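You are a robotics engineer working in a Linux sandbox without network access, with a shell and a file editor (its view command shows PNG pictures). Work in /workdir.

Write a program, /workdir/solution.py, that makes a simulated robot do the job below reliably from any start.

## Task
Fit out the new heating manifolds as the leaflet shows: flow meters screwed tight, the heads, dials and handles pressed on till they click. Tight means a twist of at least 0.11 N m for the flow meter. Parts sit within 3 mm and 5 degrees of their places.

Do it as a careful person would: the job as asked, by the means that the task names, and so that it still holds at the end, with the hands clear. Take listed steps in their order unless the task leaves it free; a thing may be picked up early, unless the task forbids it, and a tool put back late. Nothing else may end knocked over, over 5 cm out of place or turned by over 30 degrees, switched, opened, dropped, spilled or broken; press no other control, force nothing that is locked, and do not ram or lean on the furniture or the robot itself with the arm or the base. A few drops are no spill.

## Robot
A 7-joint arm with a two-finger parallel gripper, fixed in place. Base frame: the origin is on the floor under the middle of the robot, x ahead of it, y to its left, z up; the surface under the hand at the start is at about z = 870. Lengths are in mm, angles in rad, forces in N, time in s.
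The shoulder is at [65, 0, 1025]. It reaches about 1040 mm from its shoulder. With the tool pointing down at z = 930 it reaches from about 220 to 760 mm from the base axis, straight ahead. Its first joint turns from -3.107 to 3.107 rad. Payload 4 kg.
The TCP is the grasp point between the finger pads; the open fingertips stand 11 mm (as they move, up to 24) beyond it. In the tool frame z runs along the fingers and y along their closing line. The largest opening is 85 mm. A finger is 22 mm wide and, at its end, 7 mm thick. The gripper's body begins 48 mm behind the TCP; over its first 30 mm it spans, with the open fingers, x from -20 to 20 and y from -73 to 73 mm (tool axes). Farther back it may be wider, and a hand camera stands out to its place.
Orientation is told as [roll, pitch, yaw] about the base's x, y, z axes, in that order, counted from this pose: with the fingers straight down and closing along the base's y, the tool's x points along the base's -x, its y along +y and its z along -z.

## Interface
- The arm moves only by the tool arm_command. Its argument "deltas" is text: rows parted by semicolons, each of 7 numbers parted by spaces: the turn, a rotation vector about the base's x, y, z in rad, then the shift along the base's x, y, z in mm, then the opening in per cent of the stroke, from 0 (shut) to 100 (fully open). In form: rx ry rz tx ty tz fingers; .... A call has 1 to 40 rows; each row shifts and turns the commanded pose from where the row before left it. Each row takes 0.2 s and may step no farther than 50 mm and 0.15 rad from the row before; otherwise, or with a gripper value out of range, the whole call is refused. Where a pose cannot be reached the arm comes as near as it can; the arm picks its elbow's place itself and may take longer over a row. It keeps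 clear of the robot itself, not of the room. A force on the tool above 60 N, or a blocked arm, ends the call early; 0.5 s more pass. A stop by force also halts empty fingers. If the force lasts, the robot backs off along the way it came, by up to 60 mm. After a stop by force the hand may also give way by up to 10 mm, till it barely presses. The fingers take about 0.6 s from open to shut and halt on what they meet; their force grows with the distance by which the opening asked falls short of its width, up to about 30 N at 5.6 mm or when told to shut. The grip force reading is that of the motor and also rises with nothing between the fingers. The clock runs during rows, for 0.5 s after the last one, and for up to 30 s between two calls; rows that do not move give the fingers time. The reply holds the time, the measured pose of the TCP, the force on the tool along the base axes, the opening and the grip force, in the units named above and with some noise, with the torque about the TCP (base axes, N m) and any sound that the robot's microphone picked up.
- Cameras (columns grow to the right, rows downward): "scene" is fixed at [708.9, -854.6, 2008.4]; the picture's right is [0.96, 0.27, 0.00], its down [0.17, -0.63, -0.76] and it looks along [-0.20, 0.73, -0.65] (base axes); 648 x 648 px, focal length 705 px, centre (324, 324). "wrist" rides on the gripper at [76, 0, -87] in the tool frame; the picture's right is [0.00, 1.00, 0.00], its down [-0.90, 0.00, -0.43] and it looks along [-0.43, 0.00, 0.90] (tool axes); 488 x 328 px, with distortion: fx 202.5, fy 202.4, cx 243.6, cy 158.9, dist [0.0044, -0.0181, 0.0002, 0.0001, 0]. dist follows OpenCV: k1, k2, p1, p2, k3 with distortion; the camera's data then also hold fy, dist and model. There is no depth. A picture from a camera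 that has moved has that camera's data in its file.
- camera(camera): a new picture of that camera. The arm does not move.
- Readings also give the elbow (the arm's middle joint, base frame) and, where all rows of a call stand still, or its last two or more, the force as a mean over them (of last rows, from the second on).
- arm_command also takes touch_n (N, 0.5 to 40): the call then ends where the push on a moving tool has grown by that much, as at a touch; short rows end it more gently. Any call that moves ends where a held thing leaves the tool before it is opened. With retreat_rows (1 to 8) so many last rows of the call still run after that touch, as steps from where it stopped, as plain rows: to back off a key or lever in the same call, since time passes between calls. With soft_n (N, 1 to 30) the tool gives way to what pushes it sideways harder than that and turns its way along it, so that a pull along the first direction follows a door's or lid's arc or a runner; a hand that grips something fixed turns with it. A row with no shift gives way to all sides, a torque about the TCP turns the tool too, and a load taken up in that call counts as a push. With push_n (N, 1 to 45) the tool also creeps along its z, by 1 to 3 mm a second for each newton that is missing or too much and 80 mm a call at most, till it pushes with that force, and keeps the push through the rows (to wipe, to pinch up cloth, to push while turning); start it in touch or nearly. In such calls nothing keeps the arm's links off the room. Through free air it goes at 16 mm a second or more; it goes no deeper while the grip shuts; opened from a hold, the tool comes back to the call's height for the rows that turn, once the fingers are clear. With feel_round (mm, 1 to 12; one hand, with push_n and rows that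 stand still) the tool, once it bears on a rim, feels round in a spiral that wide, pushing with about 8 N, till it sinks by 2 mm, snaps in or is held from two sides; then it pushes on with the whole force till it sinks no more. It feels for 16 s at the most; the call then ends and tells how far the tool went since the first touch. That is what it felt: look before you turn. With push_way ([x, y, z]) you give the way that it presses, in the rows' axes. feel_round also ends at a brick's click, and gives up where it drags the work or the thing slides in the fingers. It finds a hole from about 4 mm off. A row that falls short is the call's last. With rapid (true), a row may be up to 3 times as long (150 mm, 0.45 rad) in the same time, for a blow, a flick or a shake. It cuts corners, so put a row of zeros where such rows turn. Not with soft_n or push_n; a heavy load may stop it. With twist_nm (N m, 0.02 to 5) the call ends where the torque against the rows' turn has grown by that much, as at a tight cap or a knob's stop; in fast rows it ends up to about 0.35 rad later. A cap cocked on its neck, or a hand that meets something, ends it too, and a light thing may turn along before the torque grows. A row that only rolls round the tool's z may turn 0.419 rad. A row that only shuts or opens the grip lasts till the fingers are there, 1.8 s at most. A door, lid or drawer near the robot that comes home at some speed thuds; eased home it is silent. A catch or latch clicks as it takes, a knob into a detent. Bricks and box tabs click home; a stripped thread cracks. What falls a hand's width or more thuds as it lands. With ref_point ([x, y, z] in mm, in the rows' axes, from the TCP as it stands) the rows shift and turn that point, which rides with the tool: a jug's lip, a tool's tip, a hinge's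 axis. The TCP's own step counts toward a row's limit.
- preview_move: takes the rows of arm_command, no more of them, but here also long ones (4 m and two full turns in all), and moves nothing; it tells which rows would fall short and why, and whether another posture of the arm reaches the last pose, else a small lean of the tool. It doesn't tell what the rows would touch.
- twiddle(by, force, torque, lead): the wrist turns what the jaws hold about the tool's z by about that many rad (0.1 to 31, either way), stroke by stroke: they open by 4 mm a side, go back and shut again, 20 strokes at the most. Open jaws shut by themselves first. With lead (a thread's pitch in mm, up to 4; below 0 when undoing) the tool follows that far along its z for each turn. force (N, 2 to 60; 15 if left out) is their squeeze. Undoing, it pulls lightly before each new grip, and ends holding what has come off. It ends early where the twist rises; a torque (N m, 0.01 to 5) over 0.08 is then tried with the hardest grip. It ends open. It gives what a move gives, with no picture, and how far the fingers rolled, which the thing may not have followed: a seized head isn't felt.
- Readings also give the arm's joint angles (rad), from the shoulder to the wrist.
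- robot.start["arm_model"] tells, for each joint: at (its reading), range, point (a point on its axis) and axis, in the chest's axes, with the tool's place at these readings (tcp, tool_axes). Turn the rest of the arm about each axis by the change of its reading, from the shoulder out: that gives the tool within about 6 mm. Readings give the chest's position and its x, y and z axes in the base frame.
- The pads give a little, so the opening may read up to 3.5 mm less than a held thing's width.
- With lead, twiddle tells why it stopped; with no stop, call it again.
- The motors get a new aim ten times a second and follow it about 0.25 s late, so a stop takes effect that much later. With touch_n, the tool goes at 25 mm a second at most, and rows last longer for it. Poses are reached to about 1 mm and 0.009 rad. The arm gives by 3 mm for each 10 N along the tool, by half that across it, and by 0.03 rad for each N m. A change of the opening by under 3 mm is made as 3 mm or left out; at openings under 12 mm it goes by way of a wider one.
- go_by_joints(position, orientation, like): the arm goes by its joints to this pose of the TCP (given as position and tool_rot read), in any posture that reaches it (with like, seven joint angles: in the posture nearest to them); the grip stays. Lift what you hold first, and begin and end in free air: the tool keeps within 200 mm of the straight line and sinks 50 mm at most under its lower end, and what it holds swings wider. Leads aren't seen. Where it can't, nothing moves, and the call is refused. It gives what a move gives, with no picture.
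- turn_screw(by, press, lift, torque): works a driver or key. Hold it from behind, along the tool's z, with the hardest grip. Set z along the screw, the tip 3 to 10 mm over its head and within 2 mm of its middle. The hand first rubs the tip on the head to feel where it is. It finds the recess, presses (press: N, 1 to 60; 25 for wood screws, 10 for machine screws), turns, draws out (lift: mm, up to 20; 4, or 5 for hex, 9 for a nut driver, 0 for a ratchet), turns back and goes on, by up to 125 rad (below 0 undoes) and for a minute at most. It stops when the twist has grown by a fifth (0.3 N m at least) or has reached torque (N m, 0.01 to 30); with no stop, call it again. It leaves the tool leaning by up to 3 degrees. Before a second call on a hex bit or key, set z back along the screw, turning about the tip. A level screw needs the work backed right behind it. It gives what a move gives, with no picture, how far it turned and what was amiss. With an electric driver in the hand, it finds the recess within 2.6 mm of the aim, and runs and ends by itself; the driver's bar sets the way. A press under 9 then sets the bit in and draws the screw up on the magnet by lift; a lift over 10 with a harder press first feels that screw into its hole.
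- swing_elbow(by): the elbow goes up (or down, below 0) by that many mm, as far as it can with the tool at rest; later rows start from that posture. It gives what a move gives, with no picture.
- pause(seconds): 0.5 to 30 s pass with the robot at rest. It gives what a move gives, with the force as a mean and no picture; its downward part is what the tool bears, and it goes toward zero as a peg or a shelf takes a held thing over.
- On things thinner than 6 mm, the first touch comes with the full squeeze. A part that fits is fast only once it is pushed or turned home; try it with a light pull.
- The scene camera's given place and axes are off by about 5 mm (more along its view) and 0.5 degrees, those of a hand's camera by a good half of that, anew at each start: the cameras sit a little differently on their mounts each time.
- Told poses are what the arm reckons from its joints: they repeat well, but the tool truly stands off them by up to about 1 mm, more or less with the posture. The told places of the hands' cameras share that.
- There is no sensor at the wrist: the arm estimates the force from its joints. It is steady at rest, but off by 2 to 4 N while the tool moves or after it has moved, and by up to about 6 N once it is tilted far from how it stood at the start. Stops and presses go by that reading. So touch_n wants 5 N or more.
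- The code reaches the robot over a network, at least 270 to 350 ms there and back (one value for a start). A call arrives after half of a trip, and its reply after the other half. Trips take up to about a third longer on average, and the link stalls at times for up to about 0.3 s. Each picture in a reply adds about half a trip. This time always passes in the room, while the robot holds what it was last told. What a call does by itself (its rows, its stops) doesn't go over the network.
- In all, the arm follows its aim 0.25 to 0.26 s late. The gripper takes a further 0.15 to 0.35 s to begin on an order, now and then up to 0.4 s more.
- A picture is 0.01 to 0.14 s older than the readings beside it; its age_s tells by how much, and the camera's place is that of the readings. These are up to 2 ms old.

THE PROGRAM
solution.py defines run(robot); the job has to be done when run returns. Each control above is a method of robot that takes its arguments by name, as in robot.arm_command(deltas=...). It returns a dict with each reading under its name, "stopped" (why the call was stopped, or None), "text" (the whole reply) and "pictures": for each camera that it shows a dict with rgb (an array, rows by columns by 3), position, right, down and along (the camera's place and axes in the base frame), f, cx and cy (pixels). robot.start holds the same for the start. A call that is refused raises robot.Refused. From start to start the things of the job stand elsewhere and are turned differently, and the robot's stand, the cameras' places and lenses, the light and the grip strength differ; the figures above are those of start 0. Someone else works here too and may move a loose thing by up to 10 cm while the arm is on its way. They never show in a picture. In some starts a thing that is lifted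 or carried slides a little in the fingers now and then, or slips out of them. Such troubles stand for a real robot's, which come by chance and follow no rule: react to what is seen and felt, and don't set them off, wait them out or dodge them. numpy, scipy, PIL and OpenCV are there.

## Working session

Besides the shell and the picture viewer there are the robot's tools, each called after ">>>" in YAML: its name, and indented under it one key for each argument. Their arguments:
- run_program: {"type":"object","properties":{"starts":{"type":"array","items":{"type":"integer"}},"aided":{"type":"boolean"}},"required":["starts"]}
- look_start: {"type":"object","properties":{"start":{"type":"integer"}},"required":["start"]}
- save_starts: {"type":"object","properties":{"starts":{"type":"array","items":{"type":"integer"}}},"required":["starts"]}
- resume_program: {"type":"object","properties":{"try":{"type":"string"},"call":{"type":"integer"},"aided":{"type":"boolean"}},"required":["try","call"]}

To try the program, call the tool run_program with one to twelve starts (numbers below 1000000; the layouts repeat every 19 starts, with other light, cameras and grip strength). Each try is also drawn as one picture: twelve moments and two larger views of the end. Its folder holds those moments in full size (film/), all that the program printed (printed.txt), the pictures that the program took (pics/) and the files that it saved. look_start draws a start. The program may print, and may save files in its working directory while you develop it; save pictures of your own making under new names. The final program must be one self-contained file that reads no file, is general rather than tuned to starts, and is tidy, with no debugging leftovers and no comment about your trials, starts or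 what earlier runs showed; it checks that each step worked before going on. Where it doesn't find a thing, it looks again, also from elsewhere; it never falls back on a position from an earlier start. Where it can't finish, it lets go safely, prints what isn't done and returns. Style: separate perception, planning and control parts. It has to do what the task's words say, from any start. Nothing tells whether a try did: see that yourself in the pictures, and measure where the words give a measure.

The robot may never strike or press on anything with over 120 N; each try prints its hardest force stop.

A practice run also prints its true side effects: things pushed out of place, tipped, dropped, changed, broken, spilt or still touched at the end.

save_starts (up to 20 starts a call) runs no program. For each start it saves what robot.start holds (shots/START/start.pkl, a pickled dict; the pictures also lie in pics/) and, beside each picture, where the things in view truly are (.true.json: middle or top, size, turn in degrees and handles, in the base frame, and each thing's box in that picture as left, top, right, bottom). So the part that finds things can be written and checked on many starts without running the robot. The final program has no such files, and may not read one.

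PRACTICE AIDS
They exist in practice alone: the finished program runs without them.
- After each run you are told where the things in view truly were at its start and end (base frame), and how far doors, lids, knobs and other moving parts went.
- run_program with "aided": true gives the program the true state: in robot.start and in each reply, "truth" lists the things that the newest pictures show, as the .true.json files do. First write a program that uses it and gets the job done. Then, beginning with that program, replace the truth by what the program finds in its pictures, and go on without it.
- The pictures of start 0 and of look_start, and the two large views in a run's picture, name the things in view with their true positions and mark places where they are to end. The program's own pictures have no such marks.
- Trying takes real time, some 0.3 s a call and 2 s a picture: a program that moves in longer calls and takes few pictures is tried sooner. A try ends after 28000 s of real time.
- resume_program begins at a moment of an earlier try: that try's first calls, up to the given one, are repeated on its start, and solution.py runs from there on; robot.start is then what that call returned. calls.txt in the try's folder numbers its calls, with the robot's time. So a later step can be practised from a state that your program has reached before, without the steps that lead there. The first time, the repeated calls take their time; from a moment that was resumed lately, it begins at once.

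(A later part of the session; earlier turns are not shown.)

```bash
cd /workdir/dev; cat src/h_grasp.py
```

```text
# =============================================================================
# Planning: grips, and where to take a part with each
# =============================================================================

@dataclass(frozen=True, eq=False)
class Grip:
    """The tool's pose in a part's frame."""
    tool: np.ndarray
    width: float
    cost: float = 0.0
    fitting: bool = False

    @property
    def slant(self):
        """The angle between the fingers and the way in which the part goes on."""
        return angle_between(self.tool[:3, 2], -Z)

    def cargo(self, kind):
        """Points on the hand and on what it holds, in the tool frame."""
        return np.vstack([hand_points(int(self.width), True)[0], apply(inverse(self.tool), kind.hull)])


def pads_at(spot, approach, across, width, depth, aside=0.0):
    """The tool's pose with a spot between the pads, `depth` behind the fingertips."""
    axes = frame(approach, np.cross(across, approach))
    return pose(spot, axes) @ pose((-aside, 0, depth - fingertip(width)))


def waist_grips(kind, waist, across):
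    first = waist is kind.waists[0]
    line = np.outer(np.arange(waist.low + 0.5, waist.high), Z)
    face = (line + np.outer((-0.4, 0, 0.4), np.cross(across, Z) * waist.flat)[:, None]).reshape(-1, 3)
    if first:
        yield Grip(pads_at(Z * kind.tips, -Z, across, waist.width, 0), waist.width, 0, True)
    middles = line.mean(0) + np.outer((0,) if len(line) < 25 else (-9, 0, 9), Z)
    depths = (2.5, 4, 5.5, 8) if waist.flat else (3, 6.5, 10.5, 16)
    for middle, slant, depth, aside in itertools.product(
            middles, np.radians(np.arange(0, 181, 15)), depths, (-7, -4, 0, 4, 7)):
        approach = rotation_by(np.abs(across) * slant) @ -Z
        tool = pads_at(middle, approach, across, waist.width, depth, aside)
        x, _, z = apply(inverse(tool), face).T
        z = fingertip(waist.width) - z
        inset = np.minimum.reduce([PAD_WIDTH / 2 - np.abs(x), z, PAD_LENGTH - z])
        held = np.sum(ramp(inset, 0, 2) if waist.flat else ramp(inset, 1, 5)) / 3
        if held > 4:
            lever = norm(face[inset > 0].mean(0) - kind.pivot)
            fitting = first and slant <= kind.slant and kind is not METER
            yield Grip(tool, waist.width, waist.cost + 12 / held + lever / 40, fitting)


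def end_grips(kind, across):
    swings = (0,) if kind.round else np.radians(np.arange(-60, 61, 15))
    for swing, depth, aside in itertools.product(swings, (0.5, 3, 5.5, 10), (-6, 0, 6)):
        tool = pads_at(Z * kind.length / 2, rotation_by(Z * swing) @ -Y, across, kind.length, depth, aside)
        yield Grip(tool, round(kind.length), 1.0 + 10 / (depth + 3) + abs(aside) / 8)


def askew_on_ends(side, slope, skew, depth, aside):
    """Poses of the tool on the ends of a meter, each with the risk that the meter squirts out."""
    ends = np.outer((0, METER.length), Z)
    tools = (pose(ends.mean(0)) @ turn(X, slope) @ turn(Y, skew) @ pads_at(0 * Z, -Y, side * Z, METER.length, 0)
             @ pose(np.outer(aside, X) + np.outer(depth, Z)))
    x, _, z = np.moveaxis(apply(inverse(tools), ends), -1, 0)
    insets = np.stack([PAD_WIDTH / 2 - np.abs(x), fingertip(METER.length) - z + 2])
    return tools, 1.0 + 3 * np.exp(-insets / 3).sum((0, 2)) + 10 * (skew ** 2 + slope ** 2 / 2)


def least(cost, spread, rounds=12, count=120):
    """The state near zero that costs least, found by drawing ever closer round the best so far."""
    random, states = np.random.default_rng(0), np.zeros((1, len(spread)))
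    for step in range(rounds):
        noise = random.normal(size=(count, len(spread))) * spread * 0.75 ** step
        states = np.vstack([states, states[np.arange(count) % len(states)] + noise])
        states = states[np.argsort(cost(states))[:10]]
    return states[0]


@lru_cache(maxsize=None)
def grips_for(kind):
    """Ways to hold a part, apart from turning it about its own axis."""
    def fits(grip):
        points, berths = hand_points(int(grip.width + 2))
        return np.all(clearance(kind.solids, apply(grip.tool, points), 8.0) > berths)

    grips = []
    for side in (1, -1):
        grips += end_grips(kind, side * Z)
        for waist in kind.waists:
            grips += waist_grips(kind, waist, side * np.array(waist.across, float))
    return [grip for grip in grips if fits(grip)]


@dataclass(eq=False)
class Landing:
    """Where a held part is to go. `manner` is 'fit', 'hole' or 'flat'."""
    pose: np.ndarray
    manner: str
    cost: float
    path: np.ndarray = None
    posture: np.ndarray = None


@dataclass(eq=False)
class Pick:
    """How a part is taken. The path runs from free air, by way of a pose close by, to the grip."""
    grip: Grip
    opening: int
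    path: np.ndarray
    way_out: np.ndarray
    posture: np.ndarray
    landing: Landing
    cost: float


@dataclass(eq=False)
class Shove:
    """How a part is pushed along with the shut fingertips. The path ends behind it."""
    path: np.ndarray
    posture: np.ndarray
    shift: np.ndarray
    cost: float


def gap_cost(gap):
    """The risk of passing this close to something."""
    return np.where(gap > 0.3, 6 * np.exp(-gap / 2.2), np.inf)


class Planner:
    """Chooses how to take a part, and where to put it so that it comes nearer to being fitted."""

    TRANSFER = 3.0      # the cost of one more pick
    LYING = 9.5         # the cost of the picks that follow once a part is left on its side
    STANDOFF = 45.0
    LIMB = 62.0         # how near to anything the middle line of the arm may come
    RUN_UP = 4.0        # how far behind a part the fingertips come down to push it
    RELEASE = 9         # how much wider than a part the fingers open to let it go

    def __init__(self, kinematics, site, router):
        self.kinematics, self.site, self.router = kinematics, site, router

    @staticmethod
    def gaps(solids, tools, opening, coarse=False):
        points, berths = hand_points(int(min(opening, STROKE)), coarse)
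        return (clearance(solids, apply(tools, points), 16.0) - berths).min(-1)

    def hazards(self, part):
        """What the hand must keep clear of. Floors are left a little low: fingertips may skim them."""
        return [solid.moved(pose(-3.5 * Z)) if solid.half[0] > 60 and solid.half[2] < 40 else solid
                for solid in self.site.obstacles([part])]

    def wrist_clear(self, tools):
        wrists = apply(tools, -Z * self.kinematics.hand)
        return clearance(self.site.furniture(), wrists, 80.0) > self.LIMB

    def tip_heights(self, tools, widths):
        """How far the lowest corner of the fingertips stands over the floor under it."""
        corners = np.array([(x, y, 0) for x in (-11, 11) for y in (-1, 1)], float)
        widths = np.broadcast_to(widths, len(tools))[:, None, None]
        corners = corners * (X + Y * (widths / 2 + 5)) + Z * fingertip(widths)
        corners = corners @ np.swapaxes(tools[:, :3, :3], 1, 2) + tools[:, None, :3, 3]
        return (corners[..., 2] - self.site.floor(corners)).min(-1)

    def free_spots(self, part):
        """A few bare places on the bench, far from everything and easy to reach, with their costs."""
        spots = self.site.bare
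        room = clearance(self.site.obstacles([part])[1:], spots + Z * 15, 110.0)
        radius = norm((spots - self.kinematics.shoulder)[:, :2])
        cost = (110 - room) / 40 + np.abs(radius - 520) / 150 + norm(spots - part.middle) / 900
        chosen = []
        for i in np.argsort(cost):
            if room[i] > 48 and all(norm(spots[i] - spots[j]) > 70 for j in chosen):
                chosen.append(i)
        return spots[chosen[:6]], cost[chosen[:6]]

    def rests(self, part, seat, attitude=None):
        """Poses in which the part could be left, as (poses, manners, costs).

        A part that is held awkwardly may at a pinch be put down in its present attitude.
        Leaving it as it has lain before gains nothing.
        """
        kind, spins = part.kind, turn(Z, circle(24))
        options = [] if seat is None else [((seat.pose @ spins)[::1 if kind.round else 12], 'fit', 0.0)]
        others = self.site.part_solids([part])
        for stand, play in self.site.holes(kind):
            crowding = 60 - clearance(others, apply(stand, kind.pivot))
            if crowding < 29:
                options.append((stand @ spins, 'hole', self.TRANSFER + crowding / 15 + 0.5 * (play < 2)))
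        for spot, cost in zip(*self.free_spots(part)):
            shaky = 0 if not kind.shoulder else 45 / kind.shank
            options.append((self.site.rest(kind, spot, circle(24), 0), 'flat',
                            self.TRANSFER + 0.4 * cost + shaky))
            lying = self.site.rest(kind, spot, circle(12), np.radians(kind.lying))
            options.append((np.concatenate([lying, lying @ turn(Z, np.pi)]), 'flat',
                            self.LYING + 0.4 * cost))
            if attitude is not None:
                level = pose(rotation=attitude[:3, :3]) @ pose(-kind.pivot)
                lift = Z * -apply(level, kind.hull)[:, 2].min()
                options.append((pose(spot + lift) @ spins @ level, 'flat', self.LYING + 4.5 + cost))
        poses = np.concatenate([poses for poses, _, _ in options])
        manners = np.concatenate([[manner] * len(poses) for poses, manner, _ in options])
        costs = np.concatenate([[cost] * len(poses) for poses, _, cost in options])
        onward = self.next_strain(kind, poses)
        for old in part.history + [part.pose]:
            onward += 3 * ((norm(apply(poses - old, kind.pivot)) < 40) & (poses[:, :3, 2] @ old[:3, 2] > 0.9))
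        return poses, manners, costs + np.where(manners == 'fit', 0, onward)

    def next_strain(self, kind, poses):
        """How awkward it will be to take the part on from each of these rests."""
        slants = np.where(poses[:, 2, 2] > 0.9, 0, np.pi / 4)
        tools = [poses @ turn(Z, spin) @ turn(X, slants) @ pads_at(kind.pivot, -Z, side, 30, 8)
                 for spin in (0, np.pi) for side in (X, -X)]
        tools = np.array(tools)
        ease = self.kinematics.ease(tools)
        ease[tools[..., 2, 2] > -0.4] = np.inf
        ease += gap_cost(self.gaps(self.site.furniture()[1:], tools, 50, True))
        return np.minimum(ease.min(0), 20)

    def landing(self, part, grip, rests, limit=np.inf):
        """The best place to take a part to in this grip, or None."""
        poses, manners, costs = rests
        tools = poses @ grip.tool
        lean = angle_between(tools[:, :3, 2], -Z)
        costs = costs + 2.5 * np.maximum(lean - 0.7, 0) + 0.3 * lean + 0.4 * (tools[:, 2, 0] < -0.3)
        usable = (costs < limit) & (lean < 1.45) & (np.abs(tools[:, 2, 1]) < 0.2) & self.wrist_clear(tools)
        usable &= ((manners != 'fit') | grip.fitting) & (self.tip_heights(tools, grip.width) > 1.2)
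        if not usable.any():
            return None
        poses, manners, tools, costs = poses[usable], manners[usable], tools[usable], costs[usable]
        costs = costs + self.kinematics.ease(tools)
        solids, best = self.hazards(part), None
        order = np.argsort(costs)[:np.sum(costs < limit)]
        for batch in np.array_split(order, len(order) // 16 + 1):
            batch = batch[costs[batch] < limit]
            batch = batch[self.gaps(solids, tools[batch], grip.width + self.RELEASE, True) > 0]
            gaps = self.gaps(solids, tools[batch], grip.width + self.RELEASE)
            for cost, i in sorted(zip(costs[batch] + gap_cost(gaps), batch)):
                if cost < limit:
                    near = shifted(tools[i], Z * (self.STANDOFF - 10))
                    path = np.array([self.router.aloft(near, grip.cargo(part.kind)), near, tools[i]])
                    joints = self.run_in(path, solids, grip.width + self.RELEASE)
                    if joints is not None:
                        best, limit = Landing(poses[i], manners[i], cost, path, joints), cost
        return best

    def run_in(self, path, solids, opening):
        """The posture in which to begin a path, or None if the path can't be run."""
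        steps = np.concatenate([np.linspace(path[0], path[1], 4), np.linspace(path[1], path[2], 3)[1:]])
        joints = self.kinematics.follow(steps)
        if joints is None or self.gaps(solids, steps[:-1], opening, True).min() < 0.3:
            return None
        if clearance(solids + [MAST], self.kinematics.limbs(joints), 80.0).min() < self.LIMB:
            return None
        if clearance(self.kinematics.body, apply(steps, hand_points(85, True)[0])).min() < 15:
            return None
        return joints[0]

    def way_in(self, part, tool, opening, solids):
        """The direction from which the open hand comes best, and the gap on that way."""
        ways = np.array([-tool[:3, 2], Z])
        tools = shifted(tool, ways[:, None] * np.array([7, 15, 25, 36, self.STANDOFF])[:, None])
        gaps = self.gaps(solids, tools, opening).min(1)
        gaps[self.gaps(part.solids, tools, opening).min(1) < 1] = 0
        choice = np.argmax(np.minimum(gaps, 6) + (0.5, 0))
        return ways[choice], gaps[choice]

    def way_out(self, part, tool, width, solids):
        """The direction in which the held part comes free best, and how deep it rubs on that way."""
        if self.site.standing(part):
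            return Z, 0.0
        ways = np.vstack([Z, unit(Z + heading(circle(8)) * 0.5), unit(Z + heading(circle(8)) * 1.3)])
        moves = ways[:, None] * np.array([4, 9, 15, 23, 33, self.STANDOFF])[:, None]
        rubs = np.maximum(self.rubs(part, moves, solids).max(1),
                          1 - self.gaps(solids, shifted(tool, moves), width, True).min(1))
        choice = np.argmin(rubs + 2.5 * (1 - ways[:, 2]))
        return ways[choice], rubs[choice]

    @staticmethod
    def rubs(part, moves, solids):
        """How deep a part would rub on these solids after each of these moves."""
        skin = apply(part.pose, part.kind.skin)
        touching = np.minimum(clearance(solids, skin, 5.0), 1.5)
        return np.maximum(touching - clearance(solids, skin + moves[..., None, :], 5.0), 0).max(-1)

    def snug_grip(self, part, solids, side):
        """A grip on the ends of a lying meter, fitted to the room round it: (tool, grip)."""
        level = pose(part.pose[:3, 3], frame(part.pose[:3, 2], np.cross(Z, part.pose[:3, 2])))

        def grips_at(states):
            tools, risks = askew_on_ends(side, *(states[:, 1:] + (-0.07, 0, 6, 0)).T)
            return level @ turn(Z, states[:, 0]) @ tools, tools, risks

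        def cost(states):
            tools, _, risks = grips_at(states)
            gaps = np.min([self.gaps(solids, tools @ pose(-back * Z), METER.length + play)
                           for back, play in ((0, 0), (0, 9), (12, 9))], 0)
            faults = np.maximum(1.5 - self.tip_heights(tools, METER.length), 0)
            faults += 20 * np.maximum(np.abs(tools[:, 2, 1]) - 0.18, 0)
            return risks + 9 * np.exp(-gaps / 2.2) + 5 * faults + np.minimum(self.kinematics.ease(tools), 20)

        (tool,), (held,), (risk,) = grips_at(least(cost, (0.2, 0.08, 0.15, 4, 4))[None])
        return tool, Grip(held, METER.length, risk)

    def candidates(self, part, solids):
        """Grips, poses of the tool, and for each pose the number of its grip."""
        grips = grips_for(part.kind)
        spins = part.pose @ turn(Z, circle(36 if part.kind.round else 2))
        tools = (spins[:, None] @ np.array([grip.tool for grip in grips])).reshape(-1, 4, 4)
        numbers = np.tile(np.arange(len(grips)), len(spins))
        if part.kind is METER and 1 < part.tilt < 2 and clearance(solids, part.middle + 25 * Z) < 30:
            for side in (1, -1):
                tool, grip = self.snug_grip(part, solids, side)
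                grips, tools, numbers = grips + [grip], np.vstack([tools, [tool]]), np.r_[numbers, len(grips)]
        return grips, tools, numbers

    def pick(self, part, seat):
        """The best way to take a part on toward its seat (or, with none, out of the way), or None."""
        rests, solids = self.rests(part, seat), self.hazards(part)
        grips, tools, numbers = self.candidates(part, solids)
        lean = angle_between(tools[:, :3, 2], -Z)
        usable = (lean < 1.2) & (np.abs(tools[:, 2, 1]) < 0.5) & self.wrist_clear(tools)
        widths = np.array([grip.width for grip in grips])[numbers]
        usable[usable] = self.tip_heights(tools[usable], widths[usable]) > 1.2
        tools, numbers, lean = tools[usable], numbers[usable], lean[usable]
        costs = np.array([grip.cost for grip in grips])[numbers] + self.kinematics.ease(tools)
        costs += 2.5 * np.maximum(lean - 0.7, 0) + 0.3 * lean + 2 * np.abs(tools[:, 2, 1])
        costs += 0.4 * (tools[:, 2, 0] < -0.3)
        for tool in part.tried:
            costs += 2 * (norm(turn_between(tool, tools)) < 0.3) * (norm((tools - tool)[:, :3, 3]) < 15)
        bounds = costs + np.array([self.least_onward(grip) for grip in grips])[numbers]

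        best, limit, landings = None, 32.0, {}
        order = np.argsort(bounds)[:np.sum(bounds < limit)]
        for batch in np.array_split(order, len(order) // 60 + 1):
            options = self.clear_grips(batch[bounds[batch] < limit], tools, numbers, grips, solids)
            for risk, i, opening in sorted(options, key=lambda option: option[0] + bounds[option[1]]):
                if bounds[i] + risk >= limit - 0.1:
                    break
                grip = grips[numbers[i]]
                if grip not in landings:
                    landings[grip] = self.landing(part, grip, rests, limit - grip.cost)
                if landings[grip] is None or costs[i] + risk + landings[grip].cost >= limit - 0.1:
                    continue
                way_in, gap = self.way_in(part, tools[i], opening, solids)
                way_out, rub = self.way_out(part, tools[i], grip.width, solids)
                cost = costs[i] + risk + landings[grip].cost + 0.5 * gap_cost(gap) + 0.4 * rub + 0.15 * rub ** 2
                if cost < limit:
                    near = shifted(tools[i], way_in * self.STANDOFF)
                    path = np.array([self.router.aloft(near, hand_points(opening, True)[0]), near, tools[i]])
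                    joints = self.run_in(path, solids, opening)
                    if joints is not None:
                        best = Pick(grip, opening, path, way_out, joints, landings[grip], cost)
                        limit = cost
        return best

    def least_onward(self, grip):
        """A lower bound on the cost of what follows a pick in this grip."""
        if grip.fitting:
            return 0.3 * grip.slant
        standing = self.TRANSFER + 2.5 * max(grip.slant - 0.7, 0) + 0.3 * grip.slant
        return standing if grip.slant < 1.45 else self.LYING

    def clear_grips(self, batch, tools, numbers, grips, solids):
        """Those of a batch of tool poses that touch nothing, as (risk, index, opening)."""
        options = []
        widths = np.array([grips[number].width for number in numbers[batch]])
        for width in set(widths):
            group = batch[widths == width]
            group = group[self.gaps(solids, tools[group], width, True) > 0]
            shut = self.gaps(solids, tools[group], width)
            group, shut = group[shut > 0.3], shut[shut > 0.3]
            for play, risk in ((16, 0.0), (9, 0.5), (5, 1.8)):
                opening = int(min(width + play, STROKE))
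                risks = risk + gap_cost(np.minimum(shut, self.gaps(solids, tools[group], opening)))
                options += [(r, i, opening) for r, i in zip(risks, group) if np.isfinite(r)]
                better = risks > risk + 0.6
                group, shut = group[better], shut[better]
        return options

    def shove(self, part, limit):
        """The best way to push a part to where a pick costs less than the limit, or None."""
        site, solids, start = self.site, self.hazards(part), part.pose
        moves = heading(yaw_of(site.manifold) + circle(24))[:, None] * np.arange(20, 81, 10)[:, None]
        ends = part.middle + moves
        rubs = np.maximum.accumulate(self.rubs(part, moves, solids), 1)
        now, then = (apply(inverse(site.bench), points)[..., 0] for points in (part.middle, ends))
        safe = (then > min(now - 3, 100)) & (site.floor(ends) == site.floor(part.middle))
        safe &= rubs < (5 if np.isinf(limit) else 1.5)
        costs = rubs + norm(moves) / 25 - clearance(solids[1:], ends + Z * 15, 70.0) / 8
        shoves, tried = [], []
        for shift in moves[safe][np.argsort(costs[safe])]:
            if len(shoves) < 5 and len(tried) < 20 and all(norm(shift - other) > 19 for other in tried):
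                tried.append(shift)
                shoves += filter(None, [self.fingertips_behind(part, shift, solids)])
        best = None
        for shove in shoves:
            part.pose = shifted(start, shove.shift)
            pick = self.pick(part, None)
            part.pose = start
            cost = (pick.cost if pick else 40) + norm(shove.shift) / 25 + shove.cost / 3
            if cost < limit:
                best, limit = shove, cost
        return best

    def fingertips_behind(self, part, shift, solids):
        """How the shut fingertips can be set behind a part and moved by this shift, or None."""
        way, floor = unit(shift), self.site.floor(part.middle)
        leans = np.vstack([-Z] + [unit(heading(yaw_of(self.site.bench) + circle(4)) * slope - Z)
                                  for slope in (0.3, 0.7)])
        tools = (pose(part.middle, frame(leans, way))[:, None] @ turn(Z, circle(4))).reshape(-1, 4, 4)
        tools = tools @ pose(-Z * fingertip(0))
        points, berths = hand_points(0)
        tips = points[(berths == 0) & (points[:, 2] > 0)][::3]
        tools = shifted(tools, Z * (floor - apply(tools, tips)[..., 2].min(1))[:, None])
        heights = np.arange(2.5, apply(part.pose, part.kind.hull)[:, 2].max() - floor - 4, 4)
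        tools = shifted(tools[np.isfinite(self.kinematics.ease(tools)), None], np.outer(heights, Z))
        tools = shifted(tools.reshape(-1, 1, 4, 4), np.outer(np.arange(0, -66, -3), way))
        gaps = clearance(part.solids, apply(tools, tips), 5.0).min(-1)
        first = np.argmax(gaps > self.RUN_UP - 1, 1)
        tools, bites = tools[np.arange(len(first)), first], -gaps.min(1)
        tools, bites = tools[bites > 2], bites[bites > 2]
        sweeps = shifted(tools[:, None], np.linspace(0 * way, shift + self.RUN_UP * way, 5))
        costs = self.kinematics.ease(tools) + 3 * angle_between(tools[:, :3, 2], -Z) + 8 / bites
        costs += (apply(tools, tips)[..., 2].min(1) - floor) / 8
        costs += gap_cost(self.gaps(solids, sweeps, 0, True).min(1))
        for i in np.argsort(costs)[:min(np.isfinite(costs).sum(), 8)]:
            near = shifted(tools[i], -tools[i, :3, 2] * self.STANDOFF)
            path = np.array([self.router.aloft(near, hand_points(0, True)[0]), near, tools[i]])
            if self.gaps(solids, sweeps[i], 0).min() > 1.5:
                joints = self.run_in(path, solids + part.solids, 0)
                if joints is not None:
                    return Shove(path, joints, shift, costs[i])
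        return None

    def adjusted(self, part, pick, change):
        """The last two poses of a pick's path once the part is known better, or (None, None)."""
        tool = change @ pick.path[2]
        tool = shifted(tool, Z * max(1.2 - self.tip_heights(tool[None], pick.grip.width)[0], 0))
        if self.gaps(self.hazards(part), tool, pick.opening) < -0.7:
            return None, None
        return shifted(tool, (pick.path[1] - pick.path[2])[:3, 3]), tool

    def still_lands(self, part, grip, before, landing):
        """Whether a landing planned for one grip will do for another."""
        tool = landing.pose @ grip.tool
        return grip is before or (
            norm(turn_between(before.tool, grip.tool)) < 0.2
            and self.gaps(self.hazards(part), tool, grip.width + self.RELEASE) > 0
            and self.tip_heights(tool[None], grip.width)[0] > 0.5
            and np.isfinite(self.kinematics.ease(tool)))

    def way_off(self, part, tool, opening):
        """The shift that draws the open fingers clear of a part."""
        way = self.way_in(part, tool, int(opening), self.hazards(part))[0]
        return way * self.STANDOFF
```

```bash
cd /workdir/dev; cat src/k_skills.py
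```

```text
# =============================================================================
# Control: looking round, taking, setting down and fastening
# =============================================================================

class Lookout:
    """Moves the hand's camera about and keeps the site up to date."""

    # Target in the manifolds' frame, distance, the camera's side, and the picture's upward way.
    MANIFOLD_VIEWS = [((0, -170, 60), 190, Z, -Y), ((0, -110, 60), 200, Z + 0.6 * X, Y),
                      ((0, 20, 50), 190, Z, X), ((0, 210, 20), 210, Z + 0.5 * X, -Y),
                      ((0, 230, 20), 220, Z, Y)]
    SEAT_VIEWS = [((0, y, 90), 190, Z + 0.7 * side * X, -side * X)
                  for y, side in ((30, -1), (-150, -1), (-150, 1), (30, 1))]

    def __init__(self, pilot, site):
        self.pilot, self.arm, self.site = pilot, pilot.arm, site
        self.sweeps = 0

    def views_of(self, frame_pose, outlooks):
        axes = frame_pose[:3, :3]
        views = [self.pilot.view(apply(frame_pose, target), distance, axes @ side, axes @ upward)
                 for target, distance, side, upward in outlooks]
        return [view for view in views if view]

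    def find_manifolds(self):
        """Finds the manifolds from afar and makes sure of them from above. Returns that picture."""
        site, shoulder = self.site, self.pilot.kinematics.shoulder
        for _ in range(2):
            for _, guess in spot_manifold([self.arm.look_from_afar()]):
                if guess[:3, 0] @ (guess[:3, 3] - shoulder) > 0:
                    site.place(guess)
                    views = self.views_of(guess, [((0, -100, 40), 300, Z, X)])
                    if views and self.settle(views, manifold_landmarks(), guess, 60)[0] > 7:
                        return views
        raise Trouble('the manifolds were not found')

    @staticmethod
    def settle(views, landmarks, guess, span):
        yaws = yaw_of(guess) + np.arange(-8, 9) * 0.025
        return search_layers(views, landmarks, guess[:2, 3], span, yaws, 2)[0]

    def measure_fixtures(self):
        """Finds the manifolds and the block, and how the camera sits. Returns the pictures."""
        site, views = self.site, self.find_manifolds()
        site.place(self.settle(views, manifold_landmarks(), site.manifold, 60)[1])
        for aside in (0, 25, -25):
            views += self.views_of(site.manifold @ pose((aside, aside, 0)), self.MANIFOLD_VIEWS)
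            manifold = self.settle(views, manifold_landmarks(), site.manifold, 20)[1]
            block = self.settle(views, block_landmarks(), manifold @ pose((0, 165, 0)), 110)[1]
            places, correction, counts = calibrate(views, [manifold, block], [MANIFOLD_RINGS, BLOCK_RINGS])
            if min(counts) >= 8:
                site.place(places[0])
                site.block, self.arm.correction = places[1], correction
                return views
        raise Trouble('the manifolds and the block could not be measured')

    def set_up(self):
        """Measures the manifolds, the block and the bench, and finds the parts."""
        site, views = self.site, self.measure_fixtures()
        for view in views:
            view.layers.clear()
        views += self.sweep()
        site.bench = find_bench(views, site.manifold)
        site.knobs, site.clutter = find_knobs(views, site.bench), find_clutter(views, site)
        review(views, site)
        site.bare = find_bare(views, site)
        for kind in STOCK:
            if kind in site.missing():
                self.search(kind)

    def sweep(self):
        """Pictures along the bench, in turn over its front and its back; anew from other places."""
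        self.sweeps += 1
        ends = 550 + 50 * (self.sweeps // 2 % 3)
        return self.views_of(self.site.bench, [
            (((40, 280)[(i + self.sweeps) % 2], y, 0), 280, Z, Y * np.sign(y))
            for i, y in enumerate(np.linspace(ends, -ends, 10))])

    def search(self, kind):
        """Looks for a missing part into the nooks of the manifolds, and then all along the bench."""
        aside = Z + 0.25 * heading(2.4 * self.sweeps)
        nooks = [((0, y, 30), 210, aside, X) for y in (-240, -140, -40, 70)]
        review(self.views_of(self.site.manifold, nooks), self.site)
        if kind in self.site.missing():
            review(self.sweep(), self.site)

    def look_round(self, point, kind):
        """Looks for a part that has gone astray near a point, from one side after another."""
        spot, views = point * (1, 1, 0) + Z * (self.site.floor(point) + 20), []
        for distance, lean in ((220, 0 * X), (260, 0.4 * Y), (260, -0.4 * Y), (300, -0.3 * X)):
            view = self.pilot.view(spot, distance, Z + self.site.manifold[:3, :3] @ lean)
            if view:
                views.append(view)
                review(views, self.site)
            if kind not in self.site.missing():
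                return

    def inspect(self, part):
        """Looks closely at a part, from two sides if it is not as it seemed. Returns the pictures."""
        known, side, views = replace(part), Z, []
        for _ in range(2):
            view = self.pilot.view(known.middle, 165, side, blockers=self.site.scenery([part]))
            if view is None:
                break
            views.append(view)
            review(views, self.site, part)
            if part in self.site.parts and part.near(known) and not (part.setbacks or part.doubtful):
                break
            side = Z + 0.6 * unit(np.cross(Z, view.eye - known.middle + X))
        return views

    def check_seats(self, seats, views):
        """Gives up the seats on which the pictures show no part."""
        for seat in seats:
            covered = any(other.base is seat and other.part for other in self.site.seats)
            if seat.part and not covered and not seated(seat, views, self.site):
                self.site.vacate(seat)

    def check_all_seats(self):
        self.check_seats(self.site.seats, self.views_of(self.site.manifold, self.SEAT_VIEWS))


class Hand:
    """Takes parts, sets them down and fastens them."""

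    TOUCH = 7.0
    TIGHT = 0.25        # N m
    PITCH = 1.5

    def __init__(self, pilot, planner, site):
        self.pilot, self.arm, self.planner, self.site = pilot, pilot.arm, planner, site
        self.part = self.grip = None

    def hold(self, part, grip):
        """Notes what is in the fingers, and how."""
        self.part, self.grip = part, grip
        self.arm.holding = part is not None
        self.pilot.cargo = part and grip.cargo(part.kind)

    @property
    def attitude(self):
        """The pose of the held part."""
        return self.arm.tool @ inverse(self.grip.tool)

    def reach_for(self, part, pick, views):
        """Brings the open fingers round a part. Returns the pose aimed at, and the one to back off to."""
        arm, planned = self.arm, part.pose
        self.pilot.approach(pick.posture, pick.path, pick.opening)
        view = arm.look()
        seen = track(part, views + [view], self.site)
        if seen is None:
            review([view], self.site)
            raise Trouble(f'the {part.kind.name} is not where it was')
        part.pose = seen
        near, tool = self.planner.adjusted(part, pick, seen @ inverse(planned))
        if tool is None:
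            raise Trouble('the way in is not clear')
        arm.glide(near)
        if self.creep(tool, 5, self.TOUCH + 1) > 4:
            arm.glide(near, step=10)
            raise Trouble('the fingers met something')
        if arm.stopped:
            arm.shift(unit((near - tool)[:3, 3]) * 1.5)
        return seen @ inverse(planned) @ pick.path[2], near

    def take(self, part, pick, views):
        """Picks a part up."""
        arm = self.arm
        part.tried.append(pick.path[2])
        aim, near = self.reach_for(part, pick, views)
        arm.set_opening(0)
        gripped = arm.tool
        if abs(arm.opening - pick.grip.width) < 4:
            offset = apply(inverse(aim), gripped[:3, 3]) * (1, 0, 1)
            self.site.parts.remove(part)
            self.hold(part, replace(pick.grip, tool=pick.grip.tool @ pose(offset)))
            if self.creep(shifted(gripped, pick.way_out * self.planner.STANDOFF), 5, 18) < 12:
                part.history.append(part.pose)
                return
            self.creep(gripped, 5, 18)
            self.site.parts.append(part)
            self.hold(None, None)
        arm.set_opening(pick.opening)
        arm.glide(near, step=10)
        raise Trouble(f'the {part.kind.name} could not be lifted')

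    def shove(self, part, shove):
        """Pushes a part along with the shut fingertips."""
        arm, way = self.arm, unit(shove.shift)
        self.pilot.approach(shove.posture, shove.path, 0)
        if self.creep(shove.path[2], 4, self.TOUCH) < 3:
            left = self.creep(shifted(arm.tool, shove.shift + self.planner.RUN_UP * way), 4, 10)
            part.pose = shifted(part.pose, way * max(norm(shove.shift) - left, 0))
            arm.shift(-3 * way)
        arm.shift((shove.path[1] - shove.path[2])[:3, 3], step=10)

    def creep(self, tool, step, touch):
        """Goes toward a pose until something pushes back. Returns how much of the way is left."""
        self.arm.glide(tool, step=step, touch_n=touch)
        return norm((tool - self.arm.tool)[:3, 3])

    def check_hold(self):
        """Looks how the part sits in the fingers now. An insert does not stand out against its port."""
        arm, kind = self.arm, self.part.kind
        if abs(arm.opening - self.grip.width) > 4.5:
            raise Trouble(f'the {kind.name} has twisted in the fingers')
        expected = self.attitude
        seen = expected if kind is INSERT else fit_in_hand(kind, expected, arm.look(), self.site)
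        if seen is not expected:
            self.hold(self.part, replace(self.grip, tool=inverse(seen) @ arm.tool))

    def carry(self, landing, seat):
        """Brings the held part close by where it is to go, which may change on the way."""
        for _ in range(3):
            self.pilot.approach(landing.posture, landing.path)
            before = self.grip
            self.check_hold()
            if self.planner.still_lands(self.part, self.grip, before, landing):
                return landing
            landing = self.replan(seat)
        raise Trouble(f'the {self.part.kind.name} keeps shifting in the fingers')

    def replan(self, seat):
        rests = self.planner.rests(self.part, seat, self.attitude)
        landing = self.planner.landing(self.part, self.grip, rests, 60.0)
        if landing is None:
            raise Trouble(f'no place for the {self.part.kind.name}')
        return landing

    def lower(self, tool):
        """Lowers the tool gently to a pose, or a little beyond. Returns how far short it touched."""
        self.arm.glide(shifted(tool, Z * max(self.short_of(tool), 25)))
        for _ in range(3):
            before = self.short_of(tool)
            self.creep(shifted(tool, -Z * 4), 2.5, self.TOUCH)
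            if self.short_of(tool) < 17 or before - self.short_of(tool) < 2:
                break
        return self.short_of(tool)

    def ease_off(self):
        """Takes the load off the tool after a push."""
        self.arm.shift(Z * 0.35 * max(self.arm.force[2], 0))

    def short_of(self, tool):
        return self.arm.tool[2, 3] - tool[2, 3]

    def feel_in(self, force, reach=4):
        self.arm.hold(5, push_n=force, push_way=[0, 0, -1], feel_round=reach)

    def let_go(self, place):
        """Opens the fingers and draws them off the part, which is left in this pose."""
        arm, part, width = self.arm, self.part, max(self.grip.width, self.arm.opening)
        part.pose = place
        self.site.parts.append(part)
        self.hold(None, None)
        if arm.asked == 0:
            arm.set_opening(width + self.planner.RELEASE)
        arm.shift(self.planner.way_off(part, arm.tool, arm.asked), step=10)

    def set_down(self, landing):
        """Leaves the held part on the bench or in the block."""
        tool = landing.pose @ self.grip.tool
        if self.lower(tool) > 6 and landing.manner == 'hole':
            self.feel_in(10, 6)
        self.let_go(shifted(landing.pose, Z * self.short_of(tool)) if self.short_of(tool) > 6 else landing.pose)

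    def put_aside(self):
        """Gets rid of the held part in a safe way, however it sits in the fingers."""
        arm = self.arm
        for _ in range(3):
            with suppress(Trouble):
                landing = self.replan(None)
                self.pilot.approach(landing.posture, landing.path)
                self.set_down(landing)
            if not arm.holding:
                return
        self.pilot.rise()
        ways = self.planner.free_spots(self.part)[0] - self.attitude[:3, 3]
        way = min(ways, key=norm, default=-Z * (arm.tool[2, 3] - BENCH_LEVEL))
        self.creep(shifted(arm.tool, way * (1, 1, 0)), 20, 2 * self.TOUCH)
        self.creep(shifted(arm.tool, Z * (way[2] - 40)), 5, self.TOUCH)
        self.let_go(self.attitude)

    def fit(self, landing):
        """Puts the held part on its seat, lets it go and leaves it fast."""
        part = self.part
        start = {INSERT: self.enter, METER: self.screw_in}.get(part.kind, self.press_on)
        for reach in (4, 8):
            tool = landing.pose @ self.grip.tool
            self.arm.sounds = ''
            if start(tool, reach):
                self.let_go(landing.pose)
                if start == self.press_on and not self.arm.clicked:
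                    self.press_home(part)
                return
            self.ease_off()
            self.creep(shifted(self.arm.tool, Z * (35 - self.short_of(tool))), 2.5, 20)
            before = self.grip
            self.check_hold()
            if not self.planner.still_lands(part, self.grip, before, landing):
                break
        raise Miss(f'the {part.kind.name} did not go on')

    def enter(self, tool, reach, force=10):
        """Lowers the part on to its seat, feeling for the way in if need be. Tells if it got in."""
        kind = self.part.kind
        halfway, touch = (kind.proud + kind.rim) / 2, self.lower(tool)
        if touch > halfway:
            self.feel_in(force, reach)
        return self.short_of(tool) <= max(halfway, touch - 0.7 * (kind.rim - kind.proud))

    def press(self, force):
        self.arm.hold(8, push_n=force, push_way=[0, 0, -1])
        self.ease_off()

    def press_on(self, tool, reach):
        """Presses the part on as hard as the grip bears. Tells if it has at least got in."""
        entered = self.enter(tool, reach, 20)
        if not self.arm.clicked:
            self.press(26)
        return entered or self.arm.clicked

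    def press_home(self, part):
        """Presses harder, with the shut fingertips, on a part that has not clicked yet."""
        arm = self.arm
        top = apply(part.pose, Z * (part.kind.length + fingertip(0)))
        tool = pose(top, frame(-Z, arm.tool[:3, 0]))
        arm.glide(shifted(tool, Z * 30))
        arm.set_opening(0)
        self.lower(tool)
        self.press(40)
        arm.shift(Z * 30)
        arm.set_opening(50)
        if not arm.clicked:
            raise Miss(f'the {part.kind.name} did not click')

    def screw_in(self, tool, reach):
        """Screws the meter in till it is tight. One that jams at the start is undone again."""
        arm, seat = self.arm, tool @ inverse(self.grip.tool)
        if not self.enter(tool, reach):
            return False
        arm.holding = False
        if self.twist(seat, 1, self.TIGHT) > 14 and 'twist' in arm.stopped:
            return True
        self.twist(seat, -1, 2 * self.TIGHT)
        if 'come off' not in arm.stopped:
            self.let_go(seat)
            raise Miss('the flow meter went neither in nor out')
        arm.set_opening(0)
        perch = pose(apply(seat, Z * METER.proud), self.attitude[:3, :3])
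        self.hold(self.part, replace(self.grip, tool=inverse(perch) @ arm.tool))
        return False

    def twist(self, seat, way, torque):
        """Turns the meter on a seat in or out till it stops or comes off. Returns the angle turned.

        The fingers creep up the collar, so they are set back on it after every few strokes.
        """
        arm, turned = self.arm, 0.0
        collar = apply(seat, Z * (METER.tips + 1 + fingertip(self.grip.width)))
        for _ in range(6):
            arm.send('twiddle', by=5 * way, force=20, torque=torque, lead=way * self.PITCH)
            turned += abs(arm.reading['fingers rolled'])
            arm.asked = arm.opening
            if 'twist' in arm.stopped or 'come off' in arm.stopped:
                break
            if arm.opening < self.grip.width + 8:
                arm.set_opening(self.grip.width + 12)
            self.creep(pose(collar, frame(-Z, arm.tool[:3, 0])), 3, 10)
        return turned


# =============================================================================
# The job
# =============================================================================

class Job:
    """Takes the steps of the leaflet in their order, and deals with what goes wrong."""

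    TRIES = 18      # picks for one seat
    AWKWARD = 20    # the cost of a pick from which on a part had better be pushed into the open

    def __init__(self, robot):
        self.arm, self.site = Arm(robot), Site()
        kinematics = Kinematics(robot.start)
        router = Router(kinematics, self.site)
        self.planner = Planner(kinematics, self.site, router)
        self.pilot = Pilot(self.arm, router)
        self.lookout = Lookout(self.pilot, self.site)
        self.hand = Hand(self.pilot, self.planner, self.site)

    def advance(self, part, seat):
        """Takes a part one step nearer to its seat or, with none, to a handier place."""
        views = self.lookout.inspect(part)
        if part not in self.site.parts:
            raise Trouble(f'the {part.kind.name} is not where it was')
        pick = self.planner.pick(part, seat)
        if pick is None or (pick.cost > self.AWKWARD and part.setbacks < 3):
            if not part.setbacks:
                raise Trouble(f'the {part.kind.name} is hard to get at; others go first')
            shove = self.planner.shove(part, pick.cost - 2 if pick else np.inf)
            if shove:
                part.setbacks += 1
                self.hand.shove(part, shove)
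                return
        if pick is None:
            raise Trouble(f'no grip on the {part.kind.name}')
        self.hand.take(part, pick, views)
        if seat and pick.grip.fitting:
            seat.visited = True
        landing = self.hand.carry(pick.landing, seat)
        if landing.manner == 'fit':
            self.hand.fit(landing)
            self.site.fill(seat, part)
            self.lookout.check_seats([seat], [self.arm.look()])
        else:
            self.hand.set_down(landing)

    def attempt(self, part, seat):
        try:
            self.advance(part, seat)
        except Trouble:
            part.setbacks += 1
            self.recover(part)

    def recover(self, part):
        """Frees the hand after a step went wrong, and finds out where the part has got to."""
        if self.arm.holding:
            with suppress(Trouble):
                self.hand.put_aside()
        spot = self.arm.tool[:3, 3] if self.hand.part else part.middle
        self.hand.hold(None, None)
        with suppress(Trouble):
            self.pilot.rise()
            if part.kind in self.site.missing():
                self.arm.set_opening(STROKE)
                self.arm.send('pause', seconds=2)
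                self.lookout.look_round(spot, part.kind)

    def hemmed_in(self, part):
        """Whether a part will be hard to get at once the manifolds are partly fitted."""
        distance = PLATE.moved(self.site.manifold).distance(part.middle * (1, 1, 0) + Z * BENCH_LEVEL)
        return part.kind is not INSERT and distance < (50 if part.tilt > 0.3 else 10)

    def make_room(self):
        for _ in range(self.TRIES):
            parts = [part for part in self.site.loose if self.hemmed_in(part) and part.setbacks < 6]
            if parts:
                self.attempt(min(parts, key=lambda part: part.setbacks), None)

    @staticmethod
    def bother(part):
        return part.setbacks / 2 + 2 * (part.tilt > 0.3) + 3 * part.doubtful - part.merit

    def fill(self, seat):
        searches = 0
        for _ in range(self.TRIES):
            parts = [part for part in self.site.loose if part.kind is seat.kind
                     and (not part.doubtful or part.setbacks <= 2 * searches or searches == 3)]
            if not seat.vacant or (not parts and searches == 3):
                return
            if parts:
                self.attempt(min(parts, key=self.bother), seat)
            else:
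                searches += 1
                self.lookout.search(seat.kind)

    def work(self):
        self.lookout.set_up()
        self.make_room()
        for _ in range(2):
            for seat in self.site.seats:
                self.fill(seat)
            self.lookout.check_all_seats()
            if not self.undone():
                return

    def undone(self):
        seats = self.site.seats or seats_on(np.eye(4))
        return [seat.kind.name for seat in seats if seat.part is None]

    def stand_back(self):
        """Leaves the hand empty, open and well clear of the work."""
        if self.arm.holding:
            with suppress(Trouble):
                self.hand.put_aside()
        self.hand.hold(None, None)
        if self.site.bench is not None:
            with suppress(Trouble):
                self.pilot.rise()
                self.arm.shift(Z * 40, touch_n=15)
                self.arm.set_opening(STROKE)


def run(robot):
    job = Job(robot)
    try:
        job.work()
    except Trouble as trouble:
        print(f'Stopped: {trouble}.')
    finally:
        job.stand_back()
        undone = job.undone()
        print('Not fitted: ' + ', '.join(undone) + '.' if undone else 'All parts are fitted.')
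```

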